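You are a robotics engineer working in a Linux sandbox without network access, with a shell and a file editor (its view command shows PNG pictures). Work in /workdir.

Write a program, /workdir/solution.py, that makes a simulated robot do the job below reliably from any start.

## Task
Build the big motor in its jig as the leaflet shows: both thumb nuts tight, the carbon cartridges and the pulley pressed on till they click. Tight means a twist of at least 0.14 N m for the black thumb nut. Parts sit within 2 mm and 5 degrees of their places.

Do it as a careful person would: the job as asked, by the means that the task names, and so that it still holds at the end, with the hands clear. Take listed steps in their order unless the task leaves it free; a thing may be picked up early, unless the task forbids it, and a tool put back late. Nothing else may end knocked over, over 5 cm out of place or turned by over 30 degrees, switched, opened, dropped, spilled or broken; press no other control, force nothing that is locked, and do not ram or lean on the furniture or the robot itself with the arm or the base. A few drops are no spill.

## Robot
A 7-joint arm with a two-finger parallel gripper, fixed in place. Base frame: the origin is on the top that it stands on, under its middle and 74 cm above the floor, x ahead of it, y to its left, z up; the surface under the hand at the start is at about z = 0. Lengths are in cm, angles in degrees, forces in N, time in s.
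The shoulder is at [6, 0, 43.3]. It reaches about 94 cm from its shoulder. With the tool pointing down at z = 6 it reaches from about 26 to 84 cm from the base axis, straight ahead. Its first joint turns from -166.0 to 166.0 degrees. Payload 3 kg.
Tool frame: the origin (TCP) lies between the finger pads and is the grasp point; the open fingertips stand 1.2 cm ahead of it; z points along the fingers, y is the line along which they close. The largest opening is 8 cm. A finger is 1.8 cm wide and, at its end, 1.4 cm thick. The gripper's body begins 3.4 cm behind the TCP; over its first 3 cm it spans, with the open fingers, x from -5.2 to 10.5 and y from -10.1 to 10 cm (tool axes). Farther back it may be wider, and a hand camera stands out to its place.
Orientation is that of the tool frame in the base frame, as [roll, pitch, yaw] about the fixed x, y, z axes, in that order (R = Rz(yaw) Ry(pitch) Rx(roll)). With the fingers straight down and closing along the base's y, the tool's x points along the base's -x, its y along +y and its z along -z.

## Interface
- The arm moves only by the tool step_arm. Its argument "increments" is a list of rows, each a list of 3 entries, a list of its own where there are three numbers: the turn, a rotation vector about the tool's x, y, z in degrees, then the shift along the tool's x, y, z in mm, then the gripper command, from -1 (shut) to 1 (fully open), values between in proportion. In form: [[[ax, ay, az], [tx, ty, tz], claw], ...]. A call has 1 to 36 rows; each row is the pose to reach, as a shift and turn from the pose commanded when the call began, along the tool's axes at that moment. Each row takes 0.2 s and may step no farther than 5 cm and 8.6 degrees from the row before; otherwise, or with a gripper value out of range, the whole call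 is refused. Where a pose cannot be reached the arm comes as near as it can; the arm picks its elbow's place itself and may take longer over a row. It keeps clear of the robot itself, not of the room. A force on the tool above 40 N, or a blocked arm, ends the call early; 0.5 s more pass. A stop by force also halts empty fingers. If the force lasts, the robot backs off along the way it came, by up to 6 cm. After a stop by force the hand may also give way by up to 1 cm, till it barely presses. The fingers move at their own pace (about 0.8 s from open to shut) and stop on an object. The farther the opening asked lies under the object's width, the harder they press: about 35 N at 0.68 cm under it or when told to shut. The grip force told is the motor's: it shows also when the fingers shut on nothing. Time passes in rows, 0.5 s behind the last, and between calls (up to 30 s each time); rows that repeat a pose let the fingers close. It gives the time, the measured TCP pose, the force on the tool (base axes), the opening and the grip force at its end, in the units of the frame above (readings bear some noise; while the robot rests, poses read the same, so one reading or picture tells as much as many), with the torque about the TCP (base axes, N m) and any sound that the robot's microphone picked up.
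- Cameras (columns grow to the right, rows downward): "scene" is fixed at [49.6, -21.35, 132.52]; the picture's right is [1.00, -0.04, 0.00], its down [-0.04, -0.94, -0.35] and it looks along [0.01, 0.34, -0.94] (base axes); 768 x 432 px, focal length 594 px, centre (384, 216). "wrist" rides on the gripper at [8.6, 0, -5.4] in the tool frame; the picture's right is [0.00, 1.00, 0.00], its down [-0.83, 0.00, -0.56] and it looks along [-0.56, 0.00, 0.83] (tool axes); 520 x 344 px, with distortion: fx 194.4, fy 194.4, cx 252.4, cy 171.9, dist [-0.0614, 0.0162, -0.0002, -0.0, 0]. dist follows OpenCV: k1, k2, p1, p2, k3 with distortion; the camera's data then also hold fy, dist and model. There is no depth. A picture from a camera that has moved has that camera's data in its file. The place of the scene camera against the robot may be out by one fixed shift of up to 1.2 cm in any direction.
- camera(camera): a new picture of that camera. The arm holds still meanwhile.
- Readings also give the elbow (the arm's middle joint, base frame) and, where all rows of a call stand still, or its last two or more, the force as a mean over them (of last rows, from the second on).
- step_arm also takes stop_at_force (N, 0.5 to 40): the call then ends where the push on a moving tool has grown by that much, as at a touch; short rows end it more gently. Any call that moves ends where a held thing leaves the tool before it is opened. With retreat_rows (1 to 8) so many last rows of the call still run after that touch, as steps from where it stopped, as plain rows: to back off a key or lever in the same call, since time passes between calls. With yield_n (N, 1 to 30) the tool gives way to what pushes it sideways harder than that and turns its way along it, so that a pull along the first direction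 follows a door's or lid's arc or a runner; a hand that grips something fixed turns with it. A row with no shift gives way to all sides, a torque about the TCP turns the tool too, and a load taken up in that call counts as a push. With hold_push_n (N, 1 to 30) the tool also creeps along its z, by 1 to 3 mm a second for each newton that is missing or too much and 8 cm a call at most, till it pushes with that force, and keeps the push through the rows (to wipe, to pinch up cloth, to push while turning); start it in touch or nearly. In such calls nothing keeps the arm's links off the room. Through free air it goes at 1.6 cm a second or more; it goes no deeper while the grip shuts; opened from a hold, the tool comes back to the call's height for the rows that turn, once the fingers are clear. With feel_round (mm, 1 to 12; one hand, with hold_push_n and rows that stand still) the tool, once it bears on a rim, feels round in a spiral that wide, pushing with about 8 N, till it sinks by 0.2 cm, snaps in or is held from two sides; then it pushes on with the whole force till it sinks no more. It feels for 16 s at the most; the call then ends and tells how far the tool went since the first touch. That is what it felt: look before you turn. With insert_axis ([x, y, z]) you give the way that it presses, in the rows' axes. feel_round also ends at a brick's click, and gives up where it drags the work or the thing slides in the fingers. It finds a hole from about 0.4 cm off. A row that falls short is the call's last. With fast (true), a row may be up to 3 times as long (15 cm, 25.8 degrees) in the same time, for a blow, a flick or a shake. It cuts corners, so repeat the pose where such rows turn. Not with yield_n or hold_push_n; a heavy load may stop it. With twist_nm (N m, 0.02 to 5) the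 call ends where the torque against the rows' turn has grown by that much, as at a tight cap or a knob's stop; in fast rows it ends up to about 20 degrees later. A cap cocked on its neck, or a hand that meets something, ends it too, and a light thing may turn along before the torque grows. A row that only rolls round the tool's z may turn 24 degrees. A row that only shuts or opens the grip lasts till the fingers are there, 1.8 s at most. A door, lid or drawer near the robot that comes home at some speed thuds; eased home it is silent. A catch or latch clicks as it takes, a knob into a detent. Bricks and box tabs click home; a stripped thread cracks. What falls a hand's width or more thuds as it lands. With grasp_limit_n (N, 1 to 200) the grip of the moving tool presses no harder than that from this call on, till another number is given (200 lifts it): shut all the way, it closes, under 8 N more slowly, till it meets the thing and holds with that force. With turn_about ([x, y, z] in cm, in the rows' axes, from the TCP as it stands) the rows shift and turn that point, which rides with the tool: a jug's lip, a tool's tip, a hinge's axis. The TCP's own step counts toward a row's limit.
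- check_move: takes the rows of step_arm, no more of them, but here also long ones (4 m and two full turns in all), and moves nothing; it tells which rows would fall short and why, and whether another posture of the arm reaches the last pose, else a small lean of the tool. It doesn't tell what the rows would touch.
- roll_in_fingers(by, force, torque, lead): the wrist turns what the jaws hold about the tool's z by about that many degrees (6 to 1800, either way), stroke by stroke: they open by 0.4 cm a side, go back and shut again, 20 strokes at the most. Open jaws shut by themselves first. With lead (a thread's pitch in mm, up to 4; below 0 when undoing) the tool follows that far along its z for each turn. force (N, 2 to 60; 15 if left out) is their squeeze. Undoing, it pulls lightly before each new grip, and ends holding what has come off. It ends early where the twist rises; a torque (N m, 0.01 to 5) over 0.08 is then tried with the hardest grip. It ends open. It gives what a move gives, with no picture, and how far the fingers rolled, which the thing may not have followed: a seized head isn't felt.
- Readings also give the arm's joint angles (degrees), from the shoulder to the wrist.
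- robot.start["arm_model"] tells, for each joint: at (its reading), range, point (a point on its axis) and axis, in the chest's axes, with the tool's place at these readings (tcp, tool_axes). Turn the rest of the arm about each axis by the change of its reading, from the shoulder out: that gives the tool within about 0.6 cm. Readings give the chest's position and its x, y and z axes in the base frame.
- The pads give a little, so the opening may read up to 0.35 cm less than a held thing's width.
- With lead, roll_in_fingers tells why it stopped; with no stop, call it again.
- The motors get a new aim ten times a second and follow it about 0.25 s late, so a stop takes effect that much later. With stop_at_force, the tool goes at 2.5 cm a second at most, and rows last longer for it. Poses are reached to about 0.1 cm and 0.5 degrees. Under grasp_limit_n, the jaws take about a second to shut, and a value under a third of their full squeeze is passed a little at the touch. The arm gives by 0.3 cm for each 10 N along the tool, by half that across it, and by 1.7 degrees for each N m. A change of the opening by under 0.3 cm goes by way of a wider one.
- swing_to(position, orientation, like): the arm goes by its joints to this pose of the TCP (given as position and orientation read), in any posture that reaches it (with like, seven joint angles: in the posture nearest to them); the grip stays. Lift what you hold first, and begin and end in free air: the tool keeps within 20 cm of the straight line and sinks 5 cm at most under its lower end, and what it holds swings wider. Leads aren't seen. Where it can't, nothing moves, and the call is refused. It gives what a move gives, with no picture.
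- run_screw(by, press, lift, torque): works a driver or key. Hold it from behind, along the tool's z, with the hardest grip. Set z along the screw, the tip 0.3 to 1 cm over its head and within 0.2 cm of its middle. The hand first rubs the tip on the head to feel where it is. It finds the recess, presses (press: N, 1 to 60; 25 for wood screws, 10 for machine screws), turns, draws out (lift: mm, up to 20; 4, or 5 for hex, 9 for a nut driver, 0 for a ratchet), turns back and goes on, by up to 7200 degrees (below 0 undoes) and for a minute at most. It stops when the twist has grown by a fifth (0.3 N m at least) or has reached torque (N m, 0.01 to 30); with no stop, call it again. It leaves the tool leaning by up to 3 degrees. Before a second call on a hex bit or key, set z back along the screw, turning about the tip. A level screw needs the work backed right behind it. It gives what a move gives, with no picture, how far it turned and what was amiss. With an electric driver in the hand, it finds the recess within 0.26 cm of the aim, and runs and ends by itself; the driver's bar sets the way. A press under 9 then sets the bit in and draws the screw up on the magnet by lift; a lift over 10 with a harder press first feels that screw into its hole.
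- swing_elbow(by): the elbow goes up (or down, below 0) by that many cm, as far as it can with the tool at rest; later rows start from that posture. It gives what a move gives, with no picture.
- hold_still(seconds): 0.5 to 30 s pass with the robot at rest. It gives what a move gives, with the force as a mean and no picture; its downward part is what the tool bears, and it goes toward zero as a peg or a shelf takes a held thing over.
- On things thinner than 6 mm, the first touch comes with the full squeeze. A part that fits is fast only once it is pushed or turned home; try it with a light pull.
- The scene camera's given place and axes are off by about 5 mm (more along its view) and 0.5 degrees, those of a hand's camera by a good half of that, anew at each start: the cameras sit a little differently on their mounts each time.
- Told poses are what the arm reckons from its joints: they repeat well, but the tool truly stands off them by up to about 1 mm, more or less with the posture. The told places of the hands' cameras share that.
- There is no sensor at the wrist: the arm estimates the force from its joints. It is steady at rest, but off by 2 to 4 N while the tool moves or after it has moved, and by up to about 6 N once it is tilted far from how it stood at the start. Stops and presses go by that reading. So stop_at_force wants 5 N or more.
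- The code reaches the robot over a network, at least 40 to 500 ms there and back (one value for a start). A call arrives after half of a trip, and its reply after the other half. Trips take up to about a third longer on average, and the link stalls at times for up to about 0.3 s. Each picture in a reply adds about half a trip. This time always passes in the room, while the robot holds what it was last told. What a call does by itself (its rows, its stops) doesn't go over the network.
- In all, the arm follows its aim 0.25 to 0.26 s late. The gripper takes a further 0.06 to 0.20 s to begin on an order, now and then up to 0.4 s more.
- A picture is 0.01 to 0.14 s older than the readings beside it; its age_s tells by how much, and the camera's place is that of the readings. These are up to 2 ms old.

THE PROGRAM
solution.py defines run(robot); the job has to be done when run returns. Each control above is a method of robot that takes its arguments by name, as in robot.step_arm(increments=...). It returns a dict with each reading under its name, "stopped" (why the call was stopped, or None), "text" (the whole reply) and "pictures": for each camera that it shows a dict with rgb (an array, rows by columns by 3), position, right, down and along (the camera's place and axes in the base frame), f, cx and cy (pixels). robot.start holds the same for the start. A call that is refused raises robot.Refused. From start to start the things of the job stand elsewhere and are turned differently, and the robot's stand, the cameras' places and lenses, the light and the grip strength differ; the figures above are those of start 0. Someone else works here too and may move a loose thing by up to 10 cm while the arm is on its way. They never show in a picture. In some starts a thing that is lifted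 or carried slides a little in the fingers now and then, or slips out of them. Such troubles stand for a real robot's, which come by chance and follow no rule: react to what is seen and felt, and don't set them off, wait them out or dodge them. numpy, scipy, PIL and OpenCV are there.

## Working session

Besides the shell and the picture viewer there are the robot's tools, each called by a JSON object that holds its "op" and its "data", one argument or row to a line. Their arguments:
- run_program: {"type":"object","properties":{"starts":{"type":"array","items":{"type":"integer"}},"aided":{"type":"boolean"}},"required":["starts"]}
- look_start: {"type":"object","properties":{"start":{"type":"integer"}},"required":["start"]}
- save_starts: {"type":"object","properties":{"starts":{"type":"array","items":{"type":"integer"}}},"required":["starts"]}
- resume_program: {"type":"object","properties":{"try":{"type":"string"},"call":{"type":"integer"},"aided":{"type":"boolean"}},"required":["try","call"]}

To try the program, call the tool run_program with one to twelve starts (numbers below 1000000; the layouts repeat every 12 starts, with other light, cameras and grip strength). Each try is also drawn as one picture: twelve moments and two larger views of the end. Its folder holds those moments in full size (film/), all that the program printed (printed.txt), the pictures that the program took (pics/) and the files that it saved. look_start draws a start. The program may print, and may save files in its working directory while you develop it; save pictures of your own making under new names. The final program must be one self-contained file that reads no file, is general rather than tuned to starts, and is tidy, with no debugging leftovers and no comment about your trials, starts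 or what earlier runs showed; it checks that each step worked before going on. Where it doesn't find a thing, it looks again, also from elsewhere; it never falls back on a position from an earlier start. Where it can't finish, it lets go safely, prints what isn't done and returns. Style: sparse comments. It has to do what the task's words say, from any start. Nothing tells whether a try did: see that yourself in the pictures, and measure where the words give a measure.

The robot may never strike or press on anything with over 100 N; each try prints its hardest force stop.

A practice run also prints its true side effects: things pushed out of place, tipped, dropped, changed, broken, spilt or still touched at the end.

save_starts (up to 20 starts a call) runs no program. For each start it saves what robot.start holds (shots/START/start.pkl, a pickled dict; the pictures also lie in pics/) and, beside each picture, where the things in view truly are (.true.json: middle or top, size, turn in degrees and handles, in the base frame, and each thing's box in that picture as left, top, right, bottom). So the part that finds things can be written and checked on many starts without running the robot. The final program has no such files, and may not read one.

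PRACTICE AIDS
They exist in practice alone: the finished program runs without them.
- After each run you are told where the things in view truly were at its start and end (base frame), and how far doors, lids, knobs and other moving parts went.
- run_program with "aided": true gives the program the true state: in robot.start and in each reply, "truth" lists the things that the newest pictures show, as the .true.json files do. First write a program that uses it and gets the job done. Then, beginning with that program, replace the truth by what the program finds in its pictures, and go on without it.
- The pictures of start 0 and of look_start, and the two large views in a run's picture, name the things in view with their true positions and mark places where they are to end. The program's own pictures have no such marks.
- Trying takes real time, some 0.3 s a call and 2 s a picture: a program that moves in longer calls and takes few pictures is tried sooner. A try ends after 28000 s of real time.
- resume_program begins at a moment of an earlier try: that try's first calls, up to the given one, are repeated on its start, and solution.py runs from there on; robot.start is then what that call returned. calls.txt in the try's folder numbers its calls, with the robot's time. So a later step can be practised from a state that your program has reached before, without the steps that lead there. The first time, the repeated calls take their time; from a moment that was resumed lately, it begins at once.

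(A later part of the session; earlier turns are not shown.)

```bash
cd /workdir; wc -l src/*.py; ls runs | tail -20; cat src/b_models.py
```

```text
   304 src/a_geom.py
   189 src/b_models.py
   190 src/c_view.py
   109 src/d_room.py
   413 src/e_find.py
   323 src/f_arm.py
   217 src/g_plan.py
   644 src/h_build.py
  2389 total
023_start68
023_start69
023_start70
023_start71
024_start2
025_start72
025_start73
025_start74
025_start75
025_start76
025_start77
025_start78
025_start79
025_start80
025_start81
025_start82
025_start83
toy2_0
toy6_1
toy9_2


# ---------------------------------------------------------------- the hand

FINGER = [Convex(block((-.9, .9), (0, 1.45), (-.6, 1.2))),
          Convex(block((-.95, .95), (.7, 1.5), (-.55,)) + block((-1.05, 1.05), (1.6, 2.65), (-2.3,))),
          Convex(block((-1.05, 1.05), (1., 2.65), (-2.2, -3.5)))]
PALM = Convex(block((-1.45, 1.45), (-9.2, 9.2), (-3.4,)) + block((-1.8, 1.8), (-10.1, 10.1), (-4.1,))
              + block((-2.2, 2.2), (-9.6, 9.6), (-9.6,)))
BODY = [PALM,
        Convex(block((-5.3, -2.9), (-1.62, 1.62), (-4.45, -9.))),
        Convex([(x, y, -d) for x, d in ((7.5, 6.3), (10.1, 4.8), (11.4, 6.9), (8.8, 8.4)) for y in (-1.3, 1.3)]),
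        Convex([(x, y, -d) for x, d in ((2., 8.), (8., 6.4), (8.8, 8.4), (2., 9.6)) for y in (-.6, .6)]),
        Convex(block((-2.6, 2.6), (-9.6, 9.6), (-7.5, -9.6))),
        Convex(np.vstack([lifted(arc(r, n=8), z) for r, z in ((4.8, -9.5), (6.5, -13.), (6.5, -27.))]))]
FINGER_CORNERS, BODY_CORNERS = (np.vstack([k.corners for k in pieces]) for pieces in (FINGER, BODY))


def finger_corners(width):
    one = FINGER_CORNERS + Y * width / 2
    return np.vstack([one, one * (1, -1, 1)])


def finger_distances(Q, width):
    Q = np.stack([Q[..., 0], np.abs(Q[..., 1]) - width / 2, Q[..., 2]], -1)
    return np.min([piece.distance(Q) for piece in FINGER], 0)


def body_distances(Q):
    return np.min([piece.distance(Q) for piece in BODY], 0)


def finger_distance(Q, width):
    return finger_distances(Q[(np.abs(Q[:, 0]) < 3) & (np.abs(Q[:, 2] + 1) < 4)], width).min(initial=2.)


def body_distance(Q):
    return body_distances(Q[Q[:, 2] < -1.4]).min(initial=2.)


# ---------------------------------------------------------------- the parts

UPRIGHT, SIDE, OVER = Y * 0, Y * 90, Y * 180


def hole(r, x=0., y=0.):
    return arc(r, 360, 0, 20, (x, y))


def sector(inner, outer, middle, half):
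    return np.vstack([arc(outer, middle - half, middle + half, 14), arc(inner, middle + half, middle - half, 14)])


def turned(material, *corners, centre=(0, 0)):
    return Lathe([k if len(k) == 3 else (*k, material) for k in corners], centre)


def post(material, r, z0, z1, centre, bore=0., floor=0.):
    top = [(bore, z1), (bore, floor), (0, floor)] if bore else [(0, z1)]
    return turned(material, (0, z0), (r, z0), (r, z1), *top, centre=centre)


class Hold:
    """The pads close along `closing` on a part that is `width` thick along the line from a to b."""

    def __init__(self, a, b, width, closing=Y, cost=0., bites=(.85, .45)):
        self.a, self.b = (np.array(k, float) if np.ndim(k) else k * Z for k in (a, b))
        self.width, self.closing, self.cost, self.bites = width, np.array(closing, float), cost, bites


def by_faces(radius, height):
    return Hold((-radius, 0, height / 2), (radius, 0, height / 2), height, Z, 2., (.85,))


class Kind:
    """`turns` equal looks per turn (0: round). `rests` are the ways it may lie, `stands` those it can be put down in."""

    def __init__(self, name, shape, holds, rests, turns=0, reversible=False, squeeze=15., stands=(UPRIGHT,)):
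        self.name, self.shape, self.holds, self.turns = name, shape, holds, turns
        self.reversible, self.squeeze = reversible, squeeze
        self.colours = [k for k in sorted(set(shape.materials))
                        if shape.areas[shape.materials == k].sum() > .22 * shape.areas.sum()]
        self.rests, self.stands = [rot(k) for k in (UPRIGHT, *rests)], [rot(k) for k in stands]
        self.askew = [10, 18, 30][:2 * (shape.height < 1.2 * shape.radius) + (shape.height < .8 * shape.radius)]

    def resting(self, R, xy, floor):
        return Pose((*(xy - (R @ self.shape.middle)[:2]), floor - (self.shape.hull @ R[2]).min()), R)

    def lies(self, pose):
        """Whether the part is turned as it would be at rest on level ground."""
        ups = [k.R[2] for k in self.stances(pose, 360)]
        return any(angle(up, k[2]) < 2 if self.turns else abs(angle(up, Z) - angle(k[2], Z)) < 2
                   for up in ups for k in self.rests)

    def stances(self, pose, step=10, flips=True):
        """The poses in which the part fills the same space."""
        if not self.turns and abs(pose.axis[2]) < .97:
            side = unit(np.cross(Z, pose.axis))
            pose = Pose(pose.p, np.column_stack([np.cross(side, pose.axis), side, pose.axis]))
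        poses = [pose] + [pose @ Pose(Z * self.shape.height, rot(Y * 180))] * (self.reversible and flips)
        return [k @ at(yaw=a) for k in poses for a in range(0, 360, 360 // self.turns if self.turns else step)]

    def nearest(self, pose, wish):
        """Of the poses in which the part fills the same space, the one most like the wish."""
        poses = self.stances(pose, 360)
        if not self.turns:
            poses = [Pose(k.p, turn_onto(wish.axis, k.axis) @ wish.R) for k in poses]
        return min(poses, key=lambda k: k.gap(wish)[1])


def pole_kind(colour):
    holds = [Hold((*(1.82 * u), 0), (*(1.82 * u), 4.2), .77, (*u, 0), cost, ())
             for u, cost in zip(arc(1, 65, 115, 3), (1.5, 0, 1.5))]
    holds += [Hold((0, 1.28, 0), (0, 1.28, 4.2), 3.48, rot(Z * roll) @ X, 2.5, (.84, .72)) for roll in (-13.6, 13.6)]
    holds += [Hold((0, 1.28, 0), (0, 1.28, 4.2), 3.58, X, 1., (.8, .5, .26)),
              Hold((-.9, 1.9, 2.1), (.9, 1.9, 2.1), 4.2, Z, 2., (.75, .45, .2))]
    rests = [rotvec(rot(X * 90) @ rot(Z * roll)) for roll in (0, 105, 166.4, 193.6)]
    return Kind(colour + " pole piece", Shape(Prism(sector(1.69, 2.2, 90, 54.5), 0, 4.2, colour)), holds, rests,
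                turns=1, reversible=True, squeeze=30., stands=[UPRIGHT, X * -90, X * 90])


BEARING = Kind("ball bearing", Shape(turned(
    "race", (.42, .1), (.52, 0), (.62, 0, "seal"), (.93, 0), (1.1, 0), (1.1, .7), (.93, .7, "seal"),
    (.62, .7), (.52, .7), (.42, .6))), [Hold(0, .7, 2.2), by_faces(1., .7)], [SIDE], reversible=True)
BLUE_POLE, RED_POLE = pole_kind("blue"), pole_kind("red")
ARMATURE = Kind("armature", Shape(turned(
    "mirror", (0, 0), (.29, 0), (.4, .12), (.4, 2.3, "mixed"), (1.52, 2.3, "mixed"), (1.52, 5., "mixed"),
    (.7, 5., "mixed"), (.7, 5.45, "mixed"), (2.26, 5.45, "copper"), (2.26, 5.73, "copper"), (.88, 5.75, "black"),
    (.4, 5.76), (.4, 10.8), (.29, 10.92), (0, 10.92))),
    [Hold(6.6, 10.9, .8)], [Y * 77, Y * 110], squeeze=30., stands=[Y * 77])
SPACER = Kind("brass spacer", Shape(turned(
    "brass", (.44, 0), (.64, 0), (.64, 1.6), (.44, 1.6))),
    [Hold(0, 1.6, 1.28), by_faces(.64, 1.6)], [SIDE], reversible=True)
HOUSING = Kind("motor housing", Shape(turned("mirror", (2.45, 0), (2.65, 0), (2.65, 6), (2.45, 6)), step=.35),
               [Hold(0, 6, 5.3, bites=())], [SIDE], reversible=True, squeeze=25.)
PLATE = Kind("end plate", Shape(
    Prism(rectangle(8.6, 5.4), 0, 1, "steel",
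          [hole(.31, 3.3), hole(.31, -3.3), hole(.35, 0, 2.04), hole(.35, 0, -2.04), hole(.68)]),
    turned("steel", (1.12, 1), (1.33, 1), (1.33, 1.4), (1.12, 1.4)), step=.35),
    [Hold(0, 1, 5.4, bites=()), Hold((-4.3, 0, .5), (4.3, 0, .5), 5.4, cost=3., bites=(.35,))], [OVER, SIDE, X * 90], turns=2,
    squeeze=25., stands=[UPRIGHT, SIDE])
NUT = Kind("thumb nut", Shape(turned(
    "black", (.26, 0), (.65, 0), (.65, .4), (1.03, .4), (1.03, 1.4), (.26, 1.4))),
    [Hold(.4, 1.4, 2.05), by_faces(.65, 1.4)], [OVER, SIDE], stands=[UPRIGHT, SIDE])
CARTRIDGE = Kind("carbon cartridge", Shape(turned(
    "black", (0, 0), (.15, 0), (.28, .15), (.28, .5, "brass"), (.32, .5, "brass"), (.32, 1.6), (.58, 1.6), (.58, 2.75),
    (.52, 3), (.28, 3, "brass"), (0, 3)), step=.2),
    [Hold(2.1, 3, 1.2), by_faces(.4, 3)], [Y * 78, SIDE, OVER], squeeze=30., stands=[Y * 78, Y * 135])
IMPELLER = Kind("impeller", Shape(
    turned("white", (.4, 0), (.68, 0), (.68, .92), (2.14, .92), (2.14, 1.07, "ribbed"), (.72, 1.07), (.72, 1.8), (.4, 1.8)),
    filled=turned("white", (.42, 1), (2.15, 1), (2.15, 1.8), (.42, 1.8))),
    [Hold(.9, 1.8, 4.25)], [OVER, Y * 32, SIDE], stands=[UPRIGHT, SIDE])
PULLEY = Kind("pulley", Shape(turned(
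    "brass", (0, .9), (.42, .9), (.42, 0), (1.2, 0), (1.2, .3), (.95, .7), (1.2, 1.1), (1.2, 1.4), (0, 1.4))),
    [Hold(0, 1.4, 2.4), by_faces(1.1, 1.4)], [OVER, SIDE], squeeze=30., stands=[UPRIGHT, SIDE])
KIT = {BEARING: 2, BLUE_POLE: 1, RED_POLE: 1, ARMATURE: 1, SPACER: 1, HOUSING: 1, PLATE: 1, NUT: 2, CARTRIDGE: 2,
       IMPELLER: 1, PULLEY: 1}


# ---------------------------------------------------------------- the jig, about the motor's axis at table level

BOARD_TOP, ROD_X, ROD_TOP = 1.8, 3.3, 10.6
BOARD = Convex(block((-36, 36), (-9, 23), (-1, BOARD_TOP)))
PLANK = Shape(Prism(rectangle(72, 32, (0, 7)), 0, BOARD_TOP, "wood"), step=2.)
LEAFLET = Convex(block((-33, 20), (24.5, 48), (0,)) + block((-33, 20), (39.3, 48), (27,)))
RAGS = [Convex(block((42, 64), (-10, 30), (0, 2)) + block((45, 64), (-8, 30), (5,))),
        Convex(block((20, 44), (26, 48), (0, 2)) + block((20, 44), (29, 48), (5,)))]
WORKSPACE = Convex(block((-48, 44), (-30, 28), (-1, 20)))
LABEL = Convex(block((-35.8, -25), (20.5, 23), (0, BOARD_TOP)))
STAND = Convex(block((-21, 14.6), (-12.6, 22.6), (6.8, 10.2)))
PEDESTAL = Convex(np.vstack([lifted(arc(12, n=16), z) for z in (0, 6.8)]))
SLOTS = [sector(1.61, 2.24, a, 58) for a in (90, 270)]
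BELL = Shape(
    Prism(rectangle(8.4, 5.6), BOARD_TOP, 2.4, "steel", [hole(.63)]),
    Prism(rectangle(4, .13, (0, 2.735)), 2.35, 2.42, "red"), Prism(rectangle(4, .13, (0, -2.735)), 2.35, 2.42, "blue"),
    Prism(arc(2.4, n=48), 2.4, 3.3, "steel", [k[::-1] for k in SLOTS] + [arc(1.24, 360, 0, 36)]),
    Prism(SLOTS[0], 2.8, 2.9, "red"), Prism(SLOTS[1], 2.8, 2.9, "blue"),
    turned("steel", (.43, BOARD_TOP), (1.39, BOARD_TOP), (1.39, 3.2), (1.15, 3.2), (1.15, 2.95), (.43, 2.95)),
    *[turned("steel", (0, 2.4), (.21, 2.4), (.21, 9.3), (.25, 9.3), (.25, 10.5), (.15, ROD_TOP), (0, ROD_TOP),
             centre=(x, 0)) for x in (-ROD_X, ROD_X)], step=.3)
PEGS, CUP, SOCKETS = [(-12.5, -4.5), (12.5, -4.5)], (-13.5, 3.), [(18.6, -4.5), (23.6, -4.5)]
PEG_SHOULDER = 2.6
FIXTURES = [(Shape(body), at(*xy)) for body, places in (
    (Prism(rectangle(10.7, 7.8), BOARD_TOP, 2.6, "wood", [rectangle(8.6, 5.8)[::-1]]), [(0, 0)]),
    (turned("steel", (0, BOARD_TOP), (.5, BOARD_TOP), (.5, 2.6), (.33, 2.6), (.33, 3.25), (0, 3.25)), PEGS),
    (post("wood", 2., BOARD_TOP, 5.2, (0, 0), 1.55, BOARD_TOP + .1), [CUP]),
    (Prism(rectangle(.8, 6), BOARD_TOP, 3., "wood"), [(13, 4), (18, 4)]),
    (post("wood", .85, BOARD_TOP, 3.6, (0, 0), .35, BOARD_TOP + .1), SOCKETS),
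    (post("steel", .35, BOARD_TOP, 2.6, (0, 0)), [(-28.5, 4), (28.5, 4)])) for xy in places]
```

```bash
cd /workdir; cat src/g_plan.py
```

```text
# ---------------------------------------------------------------- choosing grasps

class Grasp:
    """`pose` is the tool in the part's frame; `overlap` is the length of the line of contact."""

    def __init__(self, pose, hold, overlap, cost=0.):
        self.pose, self.hold, self.overlap = pose, hold, overlap
        self.cost = cost + hold.cost + 3 * max(0., 1.1 - overlap) + .3 * (1.8 - min(overlap, 1.8))


@functools.cache
def grasps(kind):
    """Grips along each hold at every pitch: through the pad's middle, or biting only so far past the line."""
    found = []
    for hold in kind.holds:
        length, along, line = norm(hold.b - hold.a), unit(hold.b - hold.a), spaced(hold.a, hold.b, .04)
        depths = [k for k in (-.4, -.3, -.2, -.1, .05, .2, .35, .5, .7, 1., 1.4, 1.9, 2.5, 3.2) if k <= length / 2 + .01]
        for closing, pitch in itertools.product([hold.closing, -hold.closing][:1 + bool(kind.turns)], range(0, 360, 6)):
            axis = rot(closing * pitch) @ -along
            R = np.column_stack([np.cross(closing, axis), closing, axis])
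            across = unit(axis - (axis @ along) * along)
            full = .7 * (axis @ across) + .9 * abs(R[:, 0] @ across)
            for bite in [full] + [k for k in hold.bites if k < full and axis @ across > .5]:
                for s in depths + [length - k for k in depths] if bite == full else np.arange(-.4, length + .5, .3):
                    pose = Pose(hold.a + s * along - .5 * axis - (full - bite) * across, R)
                    Q = pose.local(line)
                    overlap = length * np.mean((np.abs(Q[:, 0]) < .85) & (Q[:, 2] > -.55) & (Q[:, 2] < 1.2))
                    if overlap > (.27 if pitch % 180 == 0 else .45):
                        found.append(Grasp(pose, hold, overlap, 2 * (full - bite)))
    return found


class Stance:
    """A part's pose with the hand on it: how wide the fingers open and which way the hand comes and goes."""

    def __init__(self, pose, grasp, opening, way, cost):
        self.pose, self.grasp, self.opening, self.way, self.cost = pose, grasp, opening, way, cost

    @property
    def tool(self):
        return self.pose @ self.grasp.pose


class Site:
    """The ways in which the hand could be on a part that stands in one of these poses."""
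    SWEEP = np.array([.5, 1.1, 1.8, 2.7, 3.8, 5., 6.5, 8.5])[:, None]

    def __init__(self, arm, thing, poses, lean=66., twists=(-105, 195), plays=(1., .6), upward=False):
        self.arm, self.thing, self.poses = arm, thing, poses
        self.lean, self.twists, self.plays, self.upward = lean, twists, plays, upward
        self.obstacles = Obstacles(arm.room, poses[0](thing.shape.middle), without=[thing])
        self.rated, self.culprits = {}, {}

    def choices(self):
        """The grasps that aren't ruled out at once, with their bounds."""
        choices = grasps(self.thing.kind)
        bounds = np.vstack([self.bounds(choices[k:k + 100]) for k in range(0, len(choices), 100)])
        keep = np.flatnonzero(np.isfinite(bounds).any(1))
        return [choices[k] for k in keep], bounds[keep]

    def bounds(self, choices):
        """A quick lower bound on the cost of each grasp in each pose."""
        kinematics = self.arm.kinematics
        R = np.einsum("sij,gjk->gsik", [k.R for k in self.poses], [g.pose.R for g in choices])
        p = np.stack([k([g.pose.p for g in choices]) for k in self.poses], 1)
        lean, out = np.degrees(np.arccos(np.clip(-R[..., 2, 2], -1, 1))), p - kinematics.shoulder
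        twist = wrap(np.degrees(np.arctan2(R[..., 1, 1], R[..., 0, 1]) - np.arctan2(out[..., 1], out[..., 0])) - 135) + 45
        slack = np.minimum(kinematics.slack(p, R[..., 2]), kinematics.slack(p + 4 * Z, R[..., 2]))
        fine = ((lean <= self.lean) & (np.abs(R[..., 2, 1]) < .45) & (slack > .1)
                & (twist > self.twists[0]) & (twist < self.twists[1]))
        corners = p[fine][:, None] + np.einsum("nij,cj->nci", R[fine], np.vstack([finger_corners(2), BODY_CORNERS[:48]]))
        fine[fine] = (corners[..., 2] - self.arm.room.floor(corners, -1.5)).min(1) > .02
        cost = lean / 25 + (lean / 30) ** 2 + 8 * R[..., 2, 1] ** 2 + ((twist - 45) / 170) ** 2 + .4 * (1.5 - slack).clip(0)
        return np.where(fine, cost, np.inf)

    def ways(self, pose, tool):
        """The directions in which the part can leave, each with its cost."""
        ways = [(Z, 0.)]
        if not self.upward and tool.axis[2] > -.97:
            ways += [(-tool.axis, .3), (unit(unit(tool.axis * (-1, -1, 0)) + .1 * Z), 2.)]
        P = pose(self.thing.shape.hull)
        swept = [(P + (self.SWEEP * way)[:, None]).reshape(-1, 3) for way, _ in ways]
        return [k for k, P in zip(ways, swept) if STAND.distance(P).min() > .15]

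    def blindness(self, pose, tool):
        """A cost for things that would hide a small part from the camera."""
        shape, cost = self.thing.shape, 0.
        cloud = self.obstacles.cloud - pose(shape.middle)
        for rise in (0, 3) if shape.radius < 2 else ():
            ray = unit(tool(self.arm.lens.p) + Z * rise - pose(shape.middle))
            ahead = cloud[cloud @ ray > 1.5]
            cost += 1.5 * (1 - np.linalg.norm(np.cross(ahead, ray), axis=1).min(initial=1.))
        return cost

    def rate(self, pose, grasp, base):
        tool, best = pose @ grasp.pose, None
        own = grasp.pose.local(self.thing.shape.cloud)
        if self.obstacles.gaps(tool, grasp.hold.width)[0] < .07:
            return None
        base += self.blindness(pose, tool)
        for extra, play in enumerate(self.plays):
            opening = min(8., grasp.hold.width + play)
            ground = self.obstacles.ground(tool, opening)
            tips, body = self.obstacles.gaps(tool, opening)
            if ground < .02 or body < .2:
                return None
            if tips < .07:
                continue
            for way, toll in self.ways(pose, tool):
                Q = (own - (self.SWEEP * way @ tool.R)[:, None]).reshape(-1, 3)
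                swept = self.obstacles.gaps(tool, opening, self.SWEEP * way)
                near, bulk = min(tips, swept[0]), min(body, swept[1], body_distance(Q))
                cost = (base + .5 * extra + toll + 4 * max(0., .5 - near) + 2.5 * max(0., 1 - bulk)
                        + 4 * max(0., .25 - ground))
                if near > .07 and bulk > .2 and finger_distance(Q, opening) > .1 and (not best or cost < best.cost):
                    best = Stance(pose, grasp, opening, way, cost)
            if best and best.cost < base + .5:
                break
        return best

    def blame(self, tool, width):
        """Remember the points nearest to the hand, which are likely to be in the way of other grasps too."""
        Q = tool.local(self.obstacles.cloud)
        for distances in (finger_distances(Q, width), finger_distances(Q, width + self.plays[-1]), body_distances(Q)):
            if distances.min(initial=1) < .8:
                self.culprits[distances.argmin()] = [k.local(self.obstacles.cloud[distances.argmin()]) for k in self.poses]

    def raised(self, grasp, bounds):
        """The bounds, with what the remembered points add to them."""
        rows = np.flatnonzero(np.isfinite(bounds))
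        if not self.culprits or not len(rows):
            return bounds
        Q, bounds = grasp.pose.local(np.array(list(self.culprits.values()))[:, rows]), bounds.copy()
        shut, *tips = (finger_distances(Q, grasp.hold.width + play).min(0) for play in (0, *self.plays))
        tips, body = np.max(tips, 0), body_distances(Q).min(0)
        bounds[rows] += np.where((np.minimum(shut, tips) < .07) | (body < .2), np.inf,
                                 4 * (.5 - tips).clip(0) + 2.5 * (1 - body).clip(0))
        return bounds

    def best(self, grasp, bases, limit):
        best, bounds = None, self.raised(grasp, np.where(bases < limit, bases, np.inf))
        while bounds.min() < limit:
            k = bounds.argmin()
            if (grasp, k) not in self.rated:
                self.rated[grasp, k] = self.rate(self.poses[k], grasp, bases[k])
            stance, bound, bounds[k] = self.rated[grasp, k], bounds[k], np.inf
            if stance and stance.cost < limit and self.arm.kinematics.solve(stance.tool) is not None:
                best, limit = stance, stance.cost - .2
            if not stance or stance.cost > bound + .3:
                self.blame(self.poses[k] @ grasp.pose, grasp.hold.width)
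                bounds = self.raised(grasp, np.where(bounds < limit, bases, np.inf))
        return best

    def stance(self, grasp, limit=25.):
        return self.best(grasp, self.bounds([grasp])[0], limit)


def choose(here, there, limit=25., patience=1200):
    """The best grasp that works at both sites, as a pair of stances."""
    choices, first = here.choices
    if not choices:
        return None
    second, best = there.bounds(choices), None
    least, patience = np.array([g.cost for g in choices]) + first.min(1) + second.min(1), patience + len(here.rated)
    for k in np.argsort(least):
        if least[k] >= limit or len(here.rated) + len(there.rated) > patience:
            break
        grasp = choices[k]
        ending = there.raised(grasp, second[k]).min()
        if grasp.cost + first[k].min() + ending >= limit or body_distance(grasp.pose.local(here.thing.shape.cloud)) < .2:
            continue
        begin = here.best(grasp, first[k], limit - grasp.cost - ending)
        end = begin and there.best(grasp, second[k], limit - grasp.cost - begin.cost)
        if end:
            best, limit = (begin, end), .85 * (grasp.cost + begin.cost + end.cost) - .2
    return best


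def upright_hand(arm, point, width, thing):
    """The hand pointing down at this point with room round it, turned as little from its present yaw as can be."""
    obstacles, yaw = Obstacles(arm.room, point, without=[thing]), heading(arm.aim.R[:, 1]) - 90

    def cost(turn):
        tool = Pose(point, pointing(yaw + turn))
        tips, body = obstacles.gaps(tool, width, np.vstack([Z * 0, Site.SWEEP * Z]))
        twist = arm.kinematics.polar(tool)[5]
        return abs(turn) / 90 + 20 * max(0., .2 - tips) + 10 * max(0., .4 - body) + .2 * max(0., abs(twist - 45) - 145)

    return Pose(point, pointing(yaw + min(range(-180, 180, 5), key=cost)))


def free_spots(arm, thing, count=3):
    """Level places with room round them and in easy reach, the best first."""
    room, radius = arm.room, thing.shape.radius
    P = room.jig(lifted(np.mgrid[-30:31:1.5, -18:19:1.5].reshape(2, -1).T, 0))
    P = P[room.floor(P, radius + 1.5) == room.floor(P, -radius - .7)]
    cloud = thinned(Obstacles(room, room.jig.p, 60, [thing]).cloud, 1.)
    clear = np.array([(np.hypot(*(cloud - p)[:, :2].T) - .3 * cloud[:, 2].clip(0, 12)).min() for p in P]) - radius
    reach = np.abs(np.hypot(*(P - arm.kinematics.shoulder)[:, :2].T) - 48)
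    merit = clear.clip(None, 7) - .3 * (reach - 7).clip(0) - .03 * np.hypot(*(P - thing.middle)[:, :2].T)
    spots = []
    for p in P[np.argsort(-merit)][clear[np.argsort(-merit)] > 1]:
        if len(spots) < count and all(norm(p - k) > 8 for k in spots):
            spots.append(p)
    return spots


def stages(arm, thing, rest):
    """Sites at which the part could be put down in this rest. A squat part may be let go a little askew."""
    kind, spots, play = thing.kind, free_spots(arm, thing), .2 * (rest[2, 2] < .9)
    for tilts in [(0,)] + [(k, -k) for k in kind.askew]:
        for spot in np.roll(spots, -(thing.moves // 2), 0):
            turns = [rot(Z * yaw) @ rot(Y * tilt) @ rest for tilt in tilts for yaw in range(0, 360, 15)]
            yield Site(arm, thing, [kind.resting(R, spot[:2], arm.room.floor(spot) + play) for R in turns], plays=(1.2,))
```

```bash
cd /workdir; sed -n 1,330p src/h_build.py
```

```text
# ---------------------------------------------------------------- keeping track of the parts

class Lookout:
    def __init__(self, arm):
        self.arm, self.room, self.leads = arm, arm.room, []

    def see(self, point, distance, yaw, pitch):
        """A list with the view of this point, empty if there is no way to get one."""
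        if self.arm.wound():
            self.arm.unwind()
        goal = self.arm.vantage(point, distance, yaw, pitch)
        if goal is None:
            return []
        self.arm.opening = 8.
        self.arm.travel(goal, exact=False)
        return [self.arm.look()]

    def find_jig(self):
        arm, room, views = self.arm, self.room, []
        for azimuths in ((-15, 25), (5, -50), (60, 95), (-85, -20)):
            for azimuth in azimuths:
                R = pointing(azimuth, 30)
                eye = arm.kinematics.shoulder * (1, 1, 0) + rot(Z * azimuth) @ (45, 0, 60)
                arm.travel(Pose(eye - R @ arm.lens.p, R), exact=False)
                views.append(arm.look())
            found = find_jig(views)
            if found:
                room.set_jig(found[0])
                room.wood, azimuth = found[1], arm.kinematics.polar(room.jig)[0]
                close = [view for yaw, pitch, distance in ((150, 25, 19), (100, 0, 17), (50, 30, 20), (0, 5, 17),
                                                           (-50, 25, 17), (-90, 0, 17))
                         for view in self.see(room.jig(Z * 4), distance, azimuth + yaw, pitch)]
                jig = close and calibrate(close, room.jig, arm.lens, room.before(room.fixed[0]))
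                if jig:
                    room.set_jig(jig)
                    return close
        raise Trouble("the jig wasn't found")

    def survey(self, turn=0, views=(), afresh=False):
        jig, views = self.room.jig, list(views)
        for x, y in ((-27, -7), (-9, -7), (9, -7), (28, -7), (28, 12), (9, 12), (-9, 12), (-27, 12)):
            views += self.see(jig((x, y, BOARD_TOP)), 24, jig.yaw + 90 + turn, 20)
        if afresh:
            self.room.parts = [k for k in self.room.parts if k.fitted]
        self.notice(views)

    def forget(self, thing, place):
        self.room.parts.remove(thing)
        self.leads.append(place)

    def notice(self, views):
        """Forget the loose parts that these views show to be gone, and search them for any that are missing."""
        finder = Finder(self.room, views)
        for thing in self.room.loose():
            if finder.nearest(thing.middle):
                finder.single_out(thing)
                if finder.judge(thing).seen > .7 and thing.quality < .12:
                    note(' gone', thing.kind.name, thing.middle, thing.quality, thing.seen)  #dev
                    self.forget(thing, thing.middle)
        if any(map(self.room.lacks, KIT)):
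            finder.cover()
            for thing in finder.search():
                note(' found', thing.kind.name, thing.middle, angle(thing.pose.axis, Z), thing.quality)  #dev
                self.leads = [k for k in self.leads if norm((k - thing.middle)[:2]) > 11]

    def follow_leads(self):
        """Look round the places where parts were last seen."""
        while self.leads and any(map(self.room.lacks, KIT)):
            spot = self.leads.pop() * (1, 1, 0) + Z * BOARD_TOP
            azimuth = self.arm.kinematics.polar(Pose(spot))[0]
            self.notice([view for yaw in (70, 0) for view in self.see(spot, 24, azimuth + yaw, 15)])
        self.leads = []

    def find(self, kind):
        self.follow_leads()
        if {k.doubtful for k in self.room.loose(kind)} == {True}:
            self.survey(30)
        for turn in (-60, 50, -150):
            if not self.room.loose(kind):
                self.survey(turn, afresh=turn == 50)
            if not self.room.loose(kind):
                self.hunt(kind, turn / 3)
        if not self.room.loose(kind):
            raise Lost(f"no {kind.name} was found")
        return min(self.room.loose(kind), key=lambda k: norm(k.middle - self.room.jig.p) + 100 * k.misses)

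    def examine(self, thing, views):
        """Correct a part's pose from close views, the last of which has to show it; tells whether it does."""
        self.notice(views[-1:])
        if thing not in self.room.parts:
            return False
        finder, others = Finder(self.room, views), self.room.before(thing)
        finder.single_out(thing)
        self.room.parts.remove(thing)
        best = finder.study(thing)
        pose = refine(thing.shape, best.pose, views[-1:], [.07, .07, .02, .1, .1, 1], others=others, reaches=(2, 1.5, 1.5))
        hits = agreement(thing.shape, pose, views[-1:], others)
        note(' exam', pose.p - thing.pose.p, 'tilt', angle(pose.axis, Z), 'q', best.quality, 'h', best.share, hits.sum() / (len(hits) + 1e-9), len(hits), 'last', pose.p - best.pose.p)  #dev
        if best.quality < .12 or hits.sum() < .25 * len(hits):
            self.leads.append(thing.middle)
            return False
        thing.pose, thing.hits = pose, best.hits
        self.room.parts.append(thing)
        return True

    def anchor(self, view, *without):
        """The jig as this view shows it."""
        room = self.room
        members = [(k.shape, room.jig.inv() @ k.pose) for k in room.parts if k.fitted and k not in without]
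        others = [room.fixed[1], *without] + ([self.arm.load()] if room.held else [])
        return refine(Group([(BELL, Pose())] + members, Z * 6), room.jig, [view], [.08, .08, .04, .05, .05, .3],
                      others=lambda _: others, reaches=(2.5, 2, 1.5))

    def check_grip(self, view):
        """Find how the held part sits in the fingers, allowing for its having slid or swung."""
        tool, load = self.arm.tool, self.arm.load()
        others, (across, closing, _) = self.room.before(load), tool.R.T
        down, colouring = unit(closing * closing[2] - Z), Colouring(view, load, others(view))

        def fit(pose, spread, prior=None):
            return refine(load.shape, pose, [view], spread, tool.R, others, (3, 2, 1.5, 1.5), prior, .12)

        def merit(pose):
            hits, move = agreement(load.shape, pose, [view], others, .12), pose(load.shape.middle) - load.middle
            slide = move @ down
            doubt = 3 * norm(move - slide * down) ** 2 + max(.1 * min(slide, .3), -.4 * slide) + .01 * pose.gap(load.pose)[1]
            return hits.sum() / (len(hits) + 10) + .8 * colouring.match(pose) - doubt

        poses = [fit(load.pose.moved(k), [.1, .07, .05, .8, 1.5, 2.5], load.pose)
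                 for k in (Z * 0, .13 * across, -.13 * across, .1 * closing, -.1 * closing)]
        poses += [fit(load.pose.turned(swing * closing, tool(Z * .5)).moved(slide * down), [.1, .05, .15, .6, 3, 1.5])
                  for slide in (-.35, 0, .25, .5, .75, 1) for swing in (0, 6, -6, 14, -14, 24, -24)[:7 if 0 <= slide < .6 else 3]]
        pose = max(poses, key=merit)
        note(' inhand', merit(pose), colouring.match(pose), (pose(load.shape.middle) - load.middle) @ tool.R, rotvec(pose.R @ load.pose.R.T) @ tool.R, 'w', self.arm.width)  #dev
        self.arm.in_hand = tool.inv() @ pose
        fitted(self.room.held.kind, pose)  #dev

    def shows_in_place(self, thing, view):
        """Whether the view shows a part at its place in the motor."""
        place, others = self.anchor(view, thing) @ self.room.jig.inv() @ thing.pose, self.room.before(thing)
        poses = [refine(thing.shape, place.moved(Z * k), [view], [.07, .07, .15, 1, 1, 2], others=others) for k in (0, .4, .8)]
        hits = [agreement(thing.shape, k, [view], others) for k in poses]
        shares = [k.sum() / (len(k) + 5) for k in hits]
        note(' verify', len(hits[0]), *[x for p, s in zip(poses, shares) for x in (p.p - place.p, s)], 'q', quality_of(self.room, thing, view))  #dev
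        fitted(thing.kind, poses[np.argmax(shares)]); truth_of(self.arm, thing)  #dev
        return len(hits[0]) >= 25 and shares[0] > max(.35, max(shares) - .08) and poses[0].p[2] < place.p[2] + .22

    def confirms(self, thing):
        """Whether a part has stayed in its place."""
        azimuth = self.arm.kinematics.polar(thing.pose)[0]
        others = (view for yaw in (110, -40, 35) for view in self.see(thing.middle, 14, azimuth + yaw, 15))
        return any(self.shows_in_place(thing, k) for k in itertools.chain([self.arm.look()], others))

    def hunt(self, kind, turn=0):
        """Look for a part that may be caught in any way on the motor."""
        spot, azimuth = self.room.jig(Z * 6), self.arm.kinematics.polar(self.room.jig)[0] + turn
        views = [k for yaw in (160, 90, 20, -60) for k in self.see(spot, 17, azimuth + yaw, 10)]
        self.notice(views)
        thing = Finder(self.room, views).hunt(kind, spot) if self.room.lacks(kind) else None
        note(' hunt', *([thing.middle, angle(thing.pose.axis, Z), thing.quality, thing.share] if thing else []))  #dev
        if thing:
            self.room.parts.append(thing)


# ---------------------------------------------------------------- fitting one part

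class Step:
    """`place` is the part's pose in the jig; it begins to engage at height `entry`. It is let go `short` of its place
    by a hand that leans by `lean` at most or, where that can't be done, by any hand `early` short of it."""
    slack = .2

    def __init__(self, name, kind, place, entry, lean, short=0., early=None):
        self.name, self.kind, self.place, self.entry = name, kind, place, entry - place.p[2]
        self.lean, self.short, self.early = lean, short, short if early is None else early

    def site(self, arm, thing, strict):
        goal = (arm.room.jig @ self.place).moved(Z * (self.short if strict else self.early))
        return Site(arm, thing, self.kind.stances(goal, flips=False), self.lean if strict else 66, plays=(.7,), upward=True)

    def do(self, builder):
        arm, (thing, site, stance) = builder.arm, builder.fetch(self)
        seating = Seating(builder, self, site, stance)
        for _ in range(4):
            seating.align()
            if self.lower(seating):
                break
        else:
            raise Trouble(f"the {self.kind.name} doesn't go in")
        self.push(seating)
        arm.let_go(seating.stance.opening)
        thing.pose, thing.fitted = arm.room.jig @ self.place, True
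        self.finish(seating, thing)
        arm.withdraw()
        if not self.worked(seating, thing):
            builder.lookout.forget(thing, thing.middle)
            builder.lookout.hunt(self.kind)
            raise Trouble(f"the {self.kind.name} isn't in its place")

    def lower(self, seating):
        return seating.insert(self.slack)

    def push(self, seating):
        pass

    def finish(self, seating, thing):
        pass

    def worked(self, seating, thing):
        return seating.lookout.confirms(thing)


class PoleStep(Step):
    def lower(self, seating):
        """Land on the outer rim of the slot and slide inward until the piece drops in."""
        arm, out = seating.arm, seating.goal.R[:, 1]
        arm.settle(seating.tool(.65).moved(.22 * out))
        arm.feel(seating.tool(.05).moved(.22 * out), 6, .1)
        landed = seating.height()
        for shift in (.1, 0, -.08, -.16, -.24):
            arm.go(seating.tool(max(landed - .18, -.1)).moved(shift * out), step=.06, hold=1)
            note('  slide', shift, landed, seating.height())  #dev
            if seating.height() < max(landed - .1, .08):
                break
        arm.resync()
        arm.feel(arm.aim.moved(-Z * (seating.height() + .25)), 10, .1)
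        return seating.is_down(.12)


class BearingStep(Step):
    slack = .4

    def finish(self, seating, thing):
        seating.press(thing, 1.05, 15)


class ClickStep(Step):
    slack = .65

    def push(self, seating):
        for force in (15, 25) if seating.short < .1 else ():
            if not seating.clicked():
                seating.arm.resync()
                seating.arm.feel(seating.tool(-.8), force, .1)
                note('  push', force, seating.height(), seating.arm.force)  #dev

    def finish(self, seating, thing):
        for force in (25, 34):
            if not seating.clicked():
                seating.press(thing, 0., force)

    def worked(self, seating, thing):
        return seating.clicked()


class Seating:
    """Brings the held part into its place."""

    def __init__(self, builder, step, site, stance):
        self.arm, self.lookout, self.room, self.step, self.site = builder.arm, builder.lookout, builder.room, step, site
        self.stance, self.jig, self.clicks, self.entered = stance, self.room.jig, self.arm.clicks, False
        self.short, self.offset = stance.pose.p[2] - (self.jig @ step.place).p[2], np.zeros(3)

    @property
    def goal(self):
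        return (self.jig @ self.room.jig.inv() @ self.stance.pose).moved(self.offset - Z * self.short)

    def tool(self, height):
        return self.goal.moved(Z * height) @ self.arm.in_hand.inv()

    def height(self):
        return self.arm.load().pose.p[2] - self.goal.p[2]

    def clicked(self):
        return self.arm.clicks > self.clicks

    def sight(self):
        """Find the held part and the motor in one picture, so that the camera's errors cancel."""
        view = self.arm.look()
        self.lookout.check_grip(view)
        self.jig = self.lookout.anchor(view)
        note(' anchor', (self.jig.p - self.room.jig.p) @ self.arm.tool.R, wrap(self.jig.yaw - self.room.jig.yaw))  #dev
        anchored(self.jig, self.arm)  #dev
        return view

    def follow_shaft(self, view):
        """Until the upper bearing is in, the shaft can lean a little."""
        for shaft in [k for k in self.room.parts if k.fitted and k.kind is ARMATURE]:
            pose, tip = self.jig @ self.room.jig.inv() @ shaft.pose, Z * shaft.shape.height
            others = self.room.before(shaft)(view) + [self.arm.load()]
            seen = refine(shaft.shape, pose, [view], [.04, .04, .03, .5, .5, .1], others=lambda _: others)
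            self.offset = (seen(tip) - pose(tip)) * (1, 1, 0)
            note(' shaft', self.offset)  #dev

    def adapt(self):
        """Choose the hand's pose anew if the part has shifted in it."""
        grasp = Grasp(self.arm.in_hand.inv(), self.stance.grasp.hold, self.stance.grasp.overlap)
        shift, turn = grasp.pose.gap(self.stance.grasp.pose)
        if shift > .35 or turn > 5:
            self.site.lean = 70
            self.stance = self.site.stance(grasp)
            if not self.stance:
                raise Trouble(f"the {self.step.kind.name} has slid in the fingers")
            return True
        return False

    def align(self):
        arm, entry = self.arm, self.step.entry
        top = max(k.pose(k.shape.hull)[:, 2].max() for k in self.room.things() if k.fitted or k.shape is BELL)
        clear = max(top + .9 - self.goal.p[2], entry + .8)
        if not self.entered:
            arm.travel(self.tool(clear))
            view = self.sight()
            if self.adapt():
                arm.travel(self.tool(clear))
                view = self.sight()
        if self.entered or clear > entry + 1.5:
            arm.resync()
            if self.entered:
                arm.go(self.tool(self.height() + .3), step=.5)
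            else:
                arm.settle(self.tool(clear))
            arm.reach(self.tool(entry + .8))
            view = self.sight()
        if self.step.kind in (SPACER, BEARING):
            self.follow_shaft(view)
        self.entered = True
        arm.settle(self.tool(entry + .5))
        arm.settle(self.tool(entry + .2))
```

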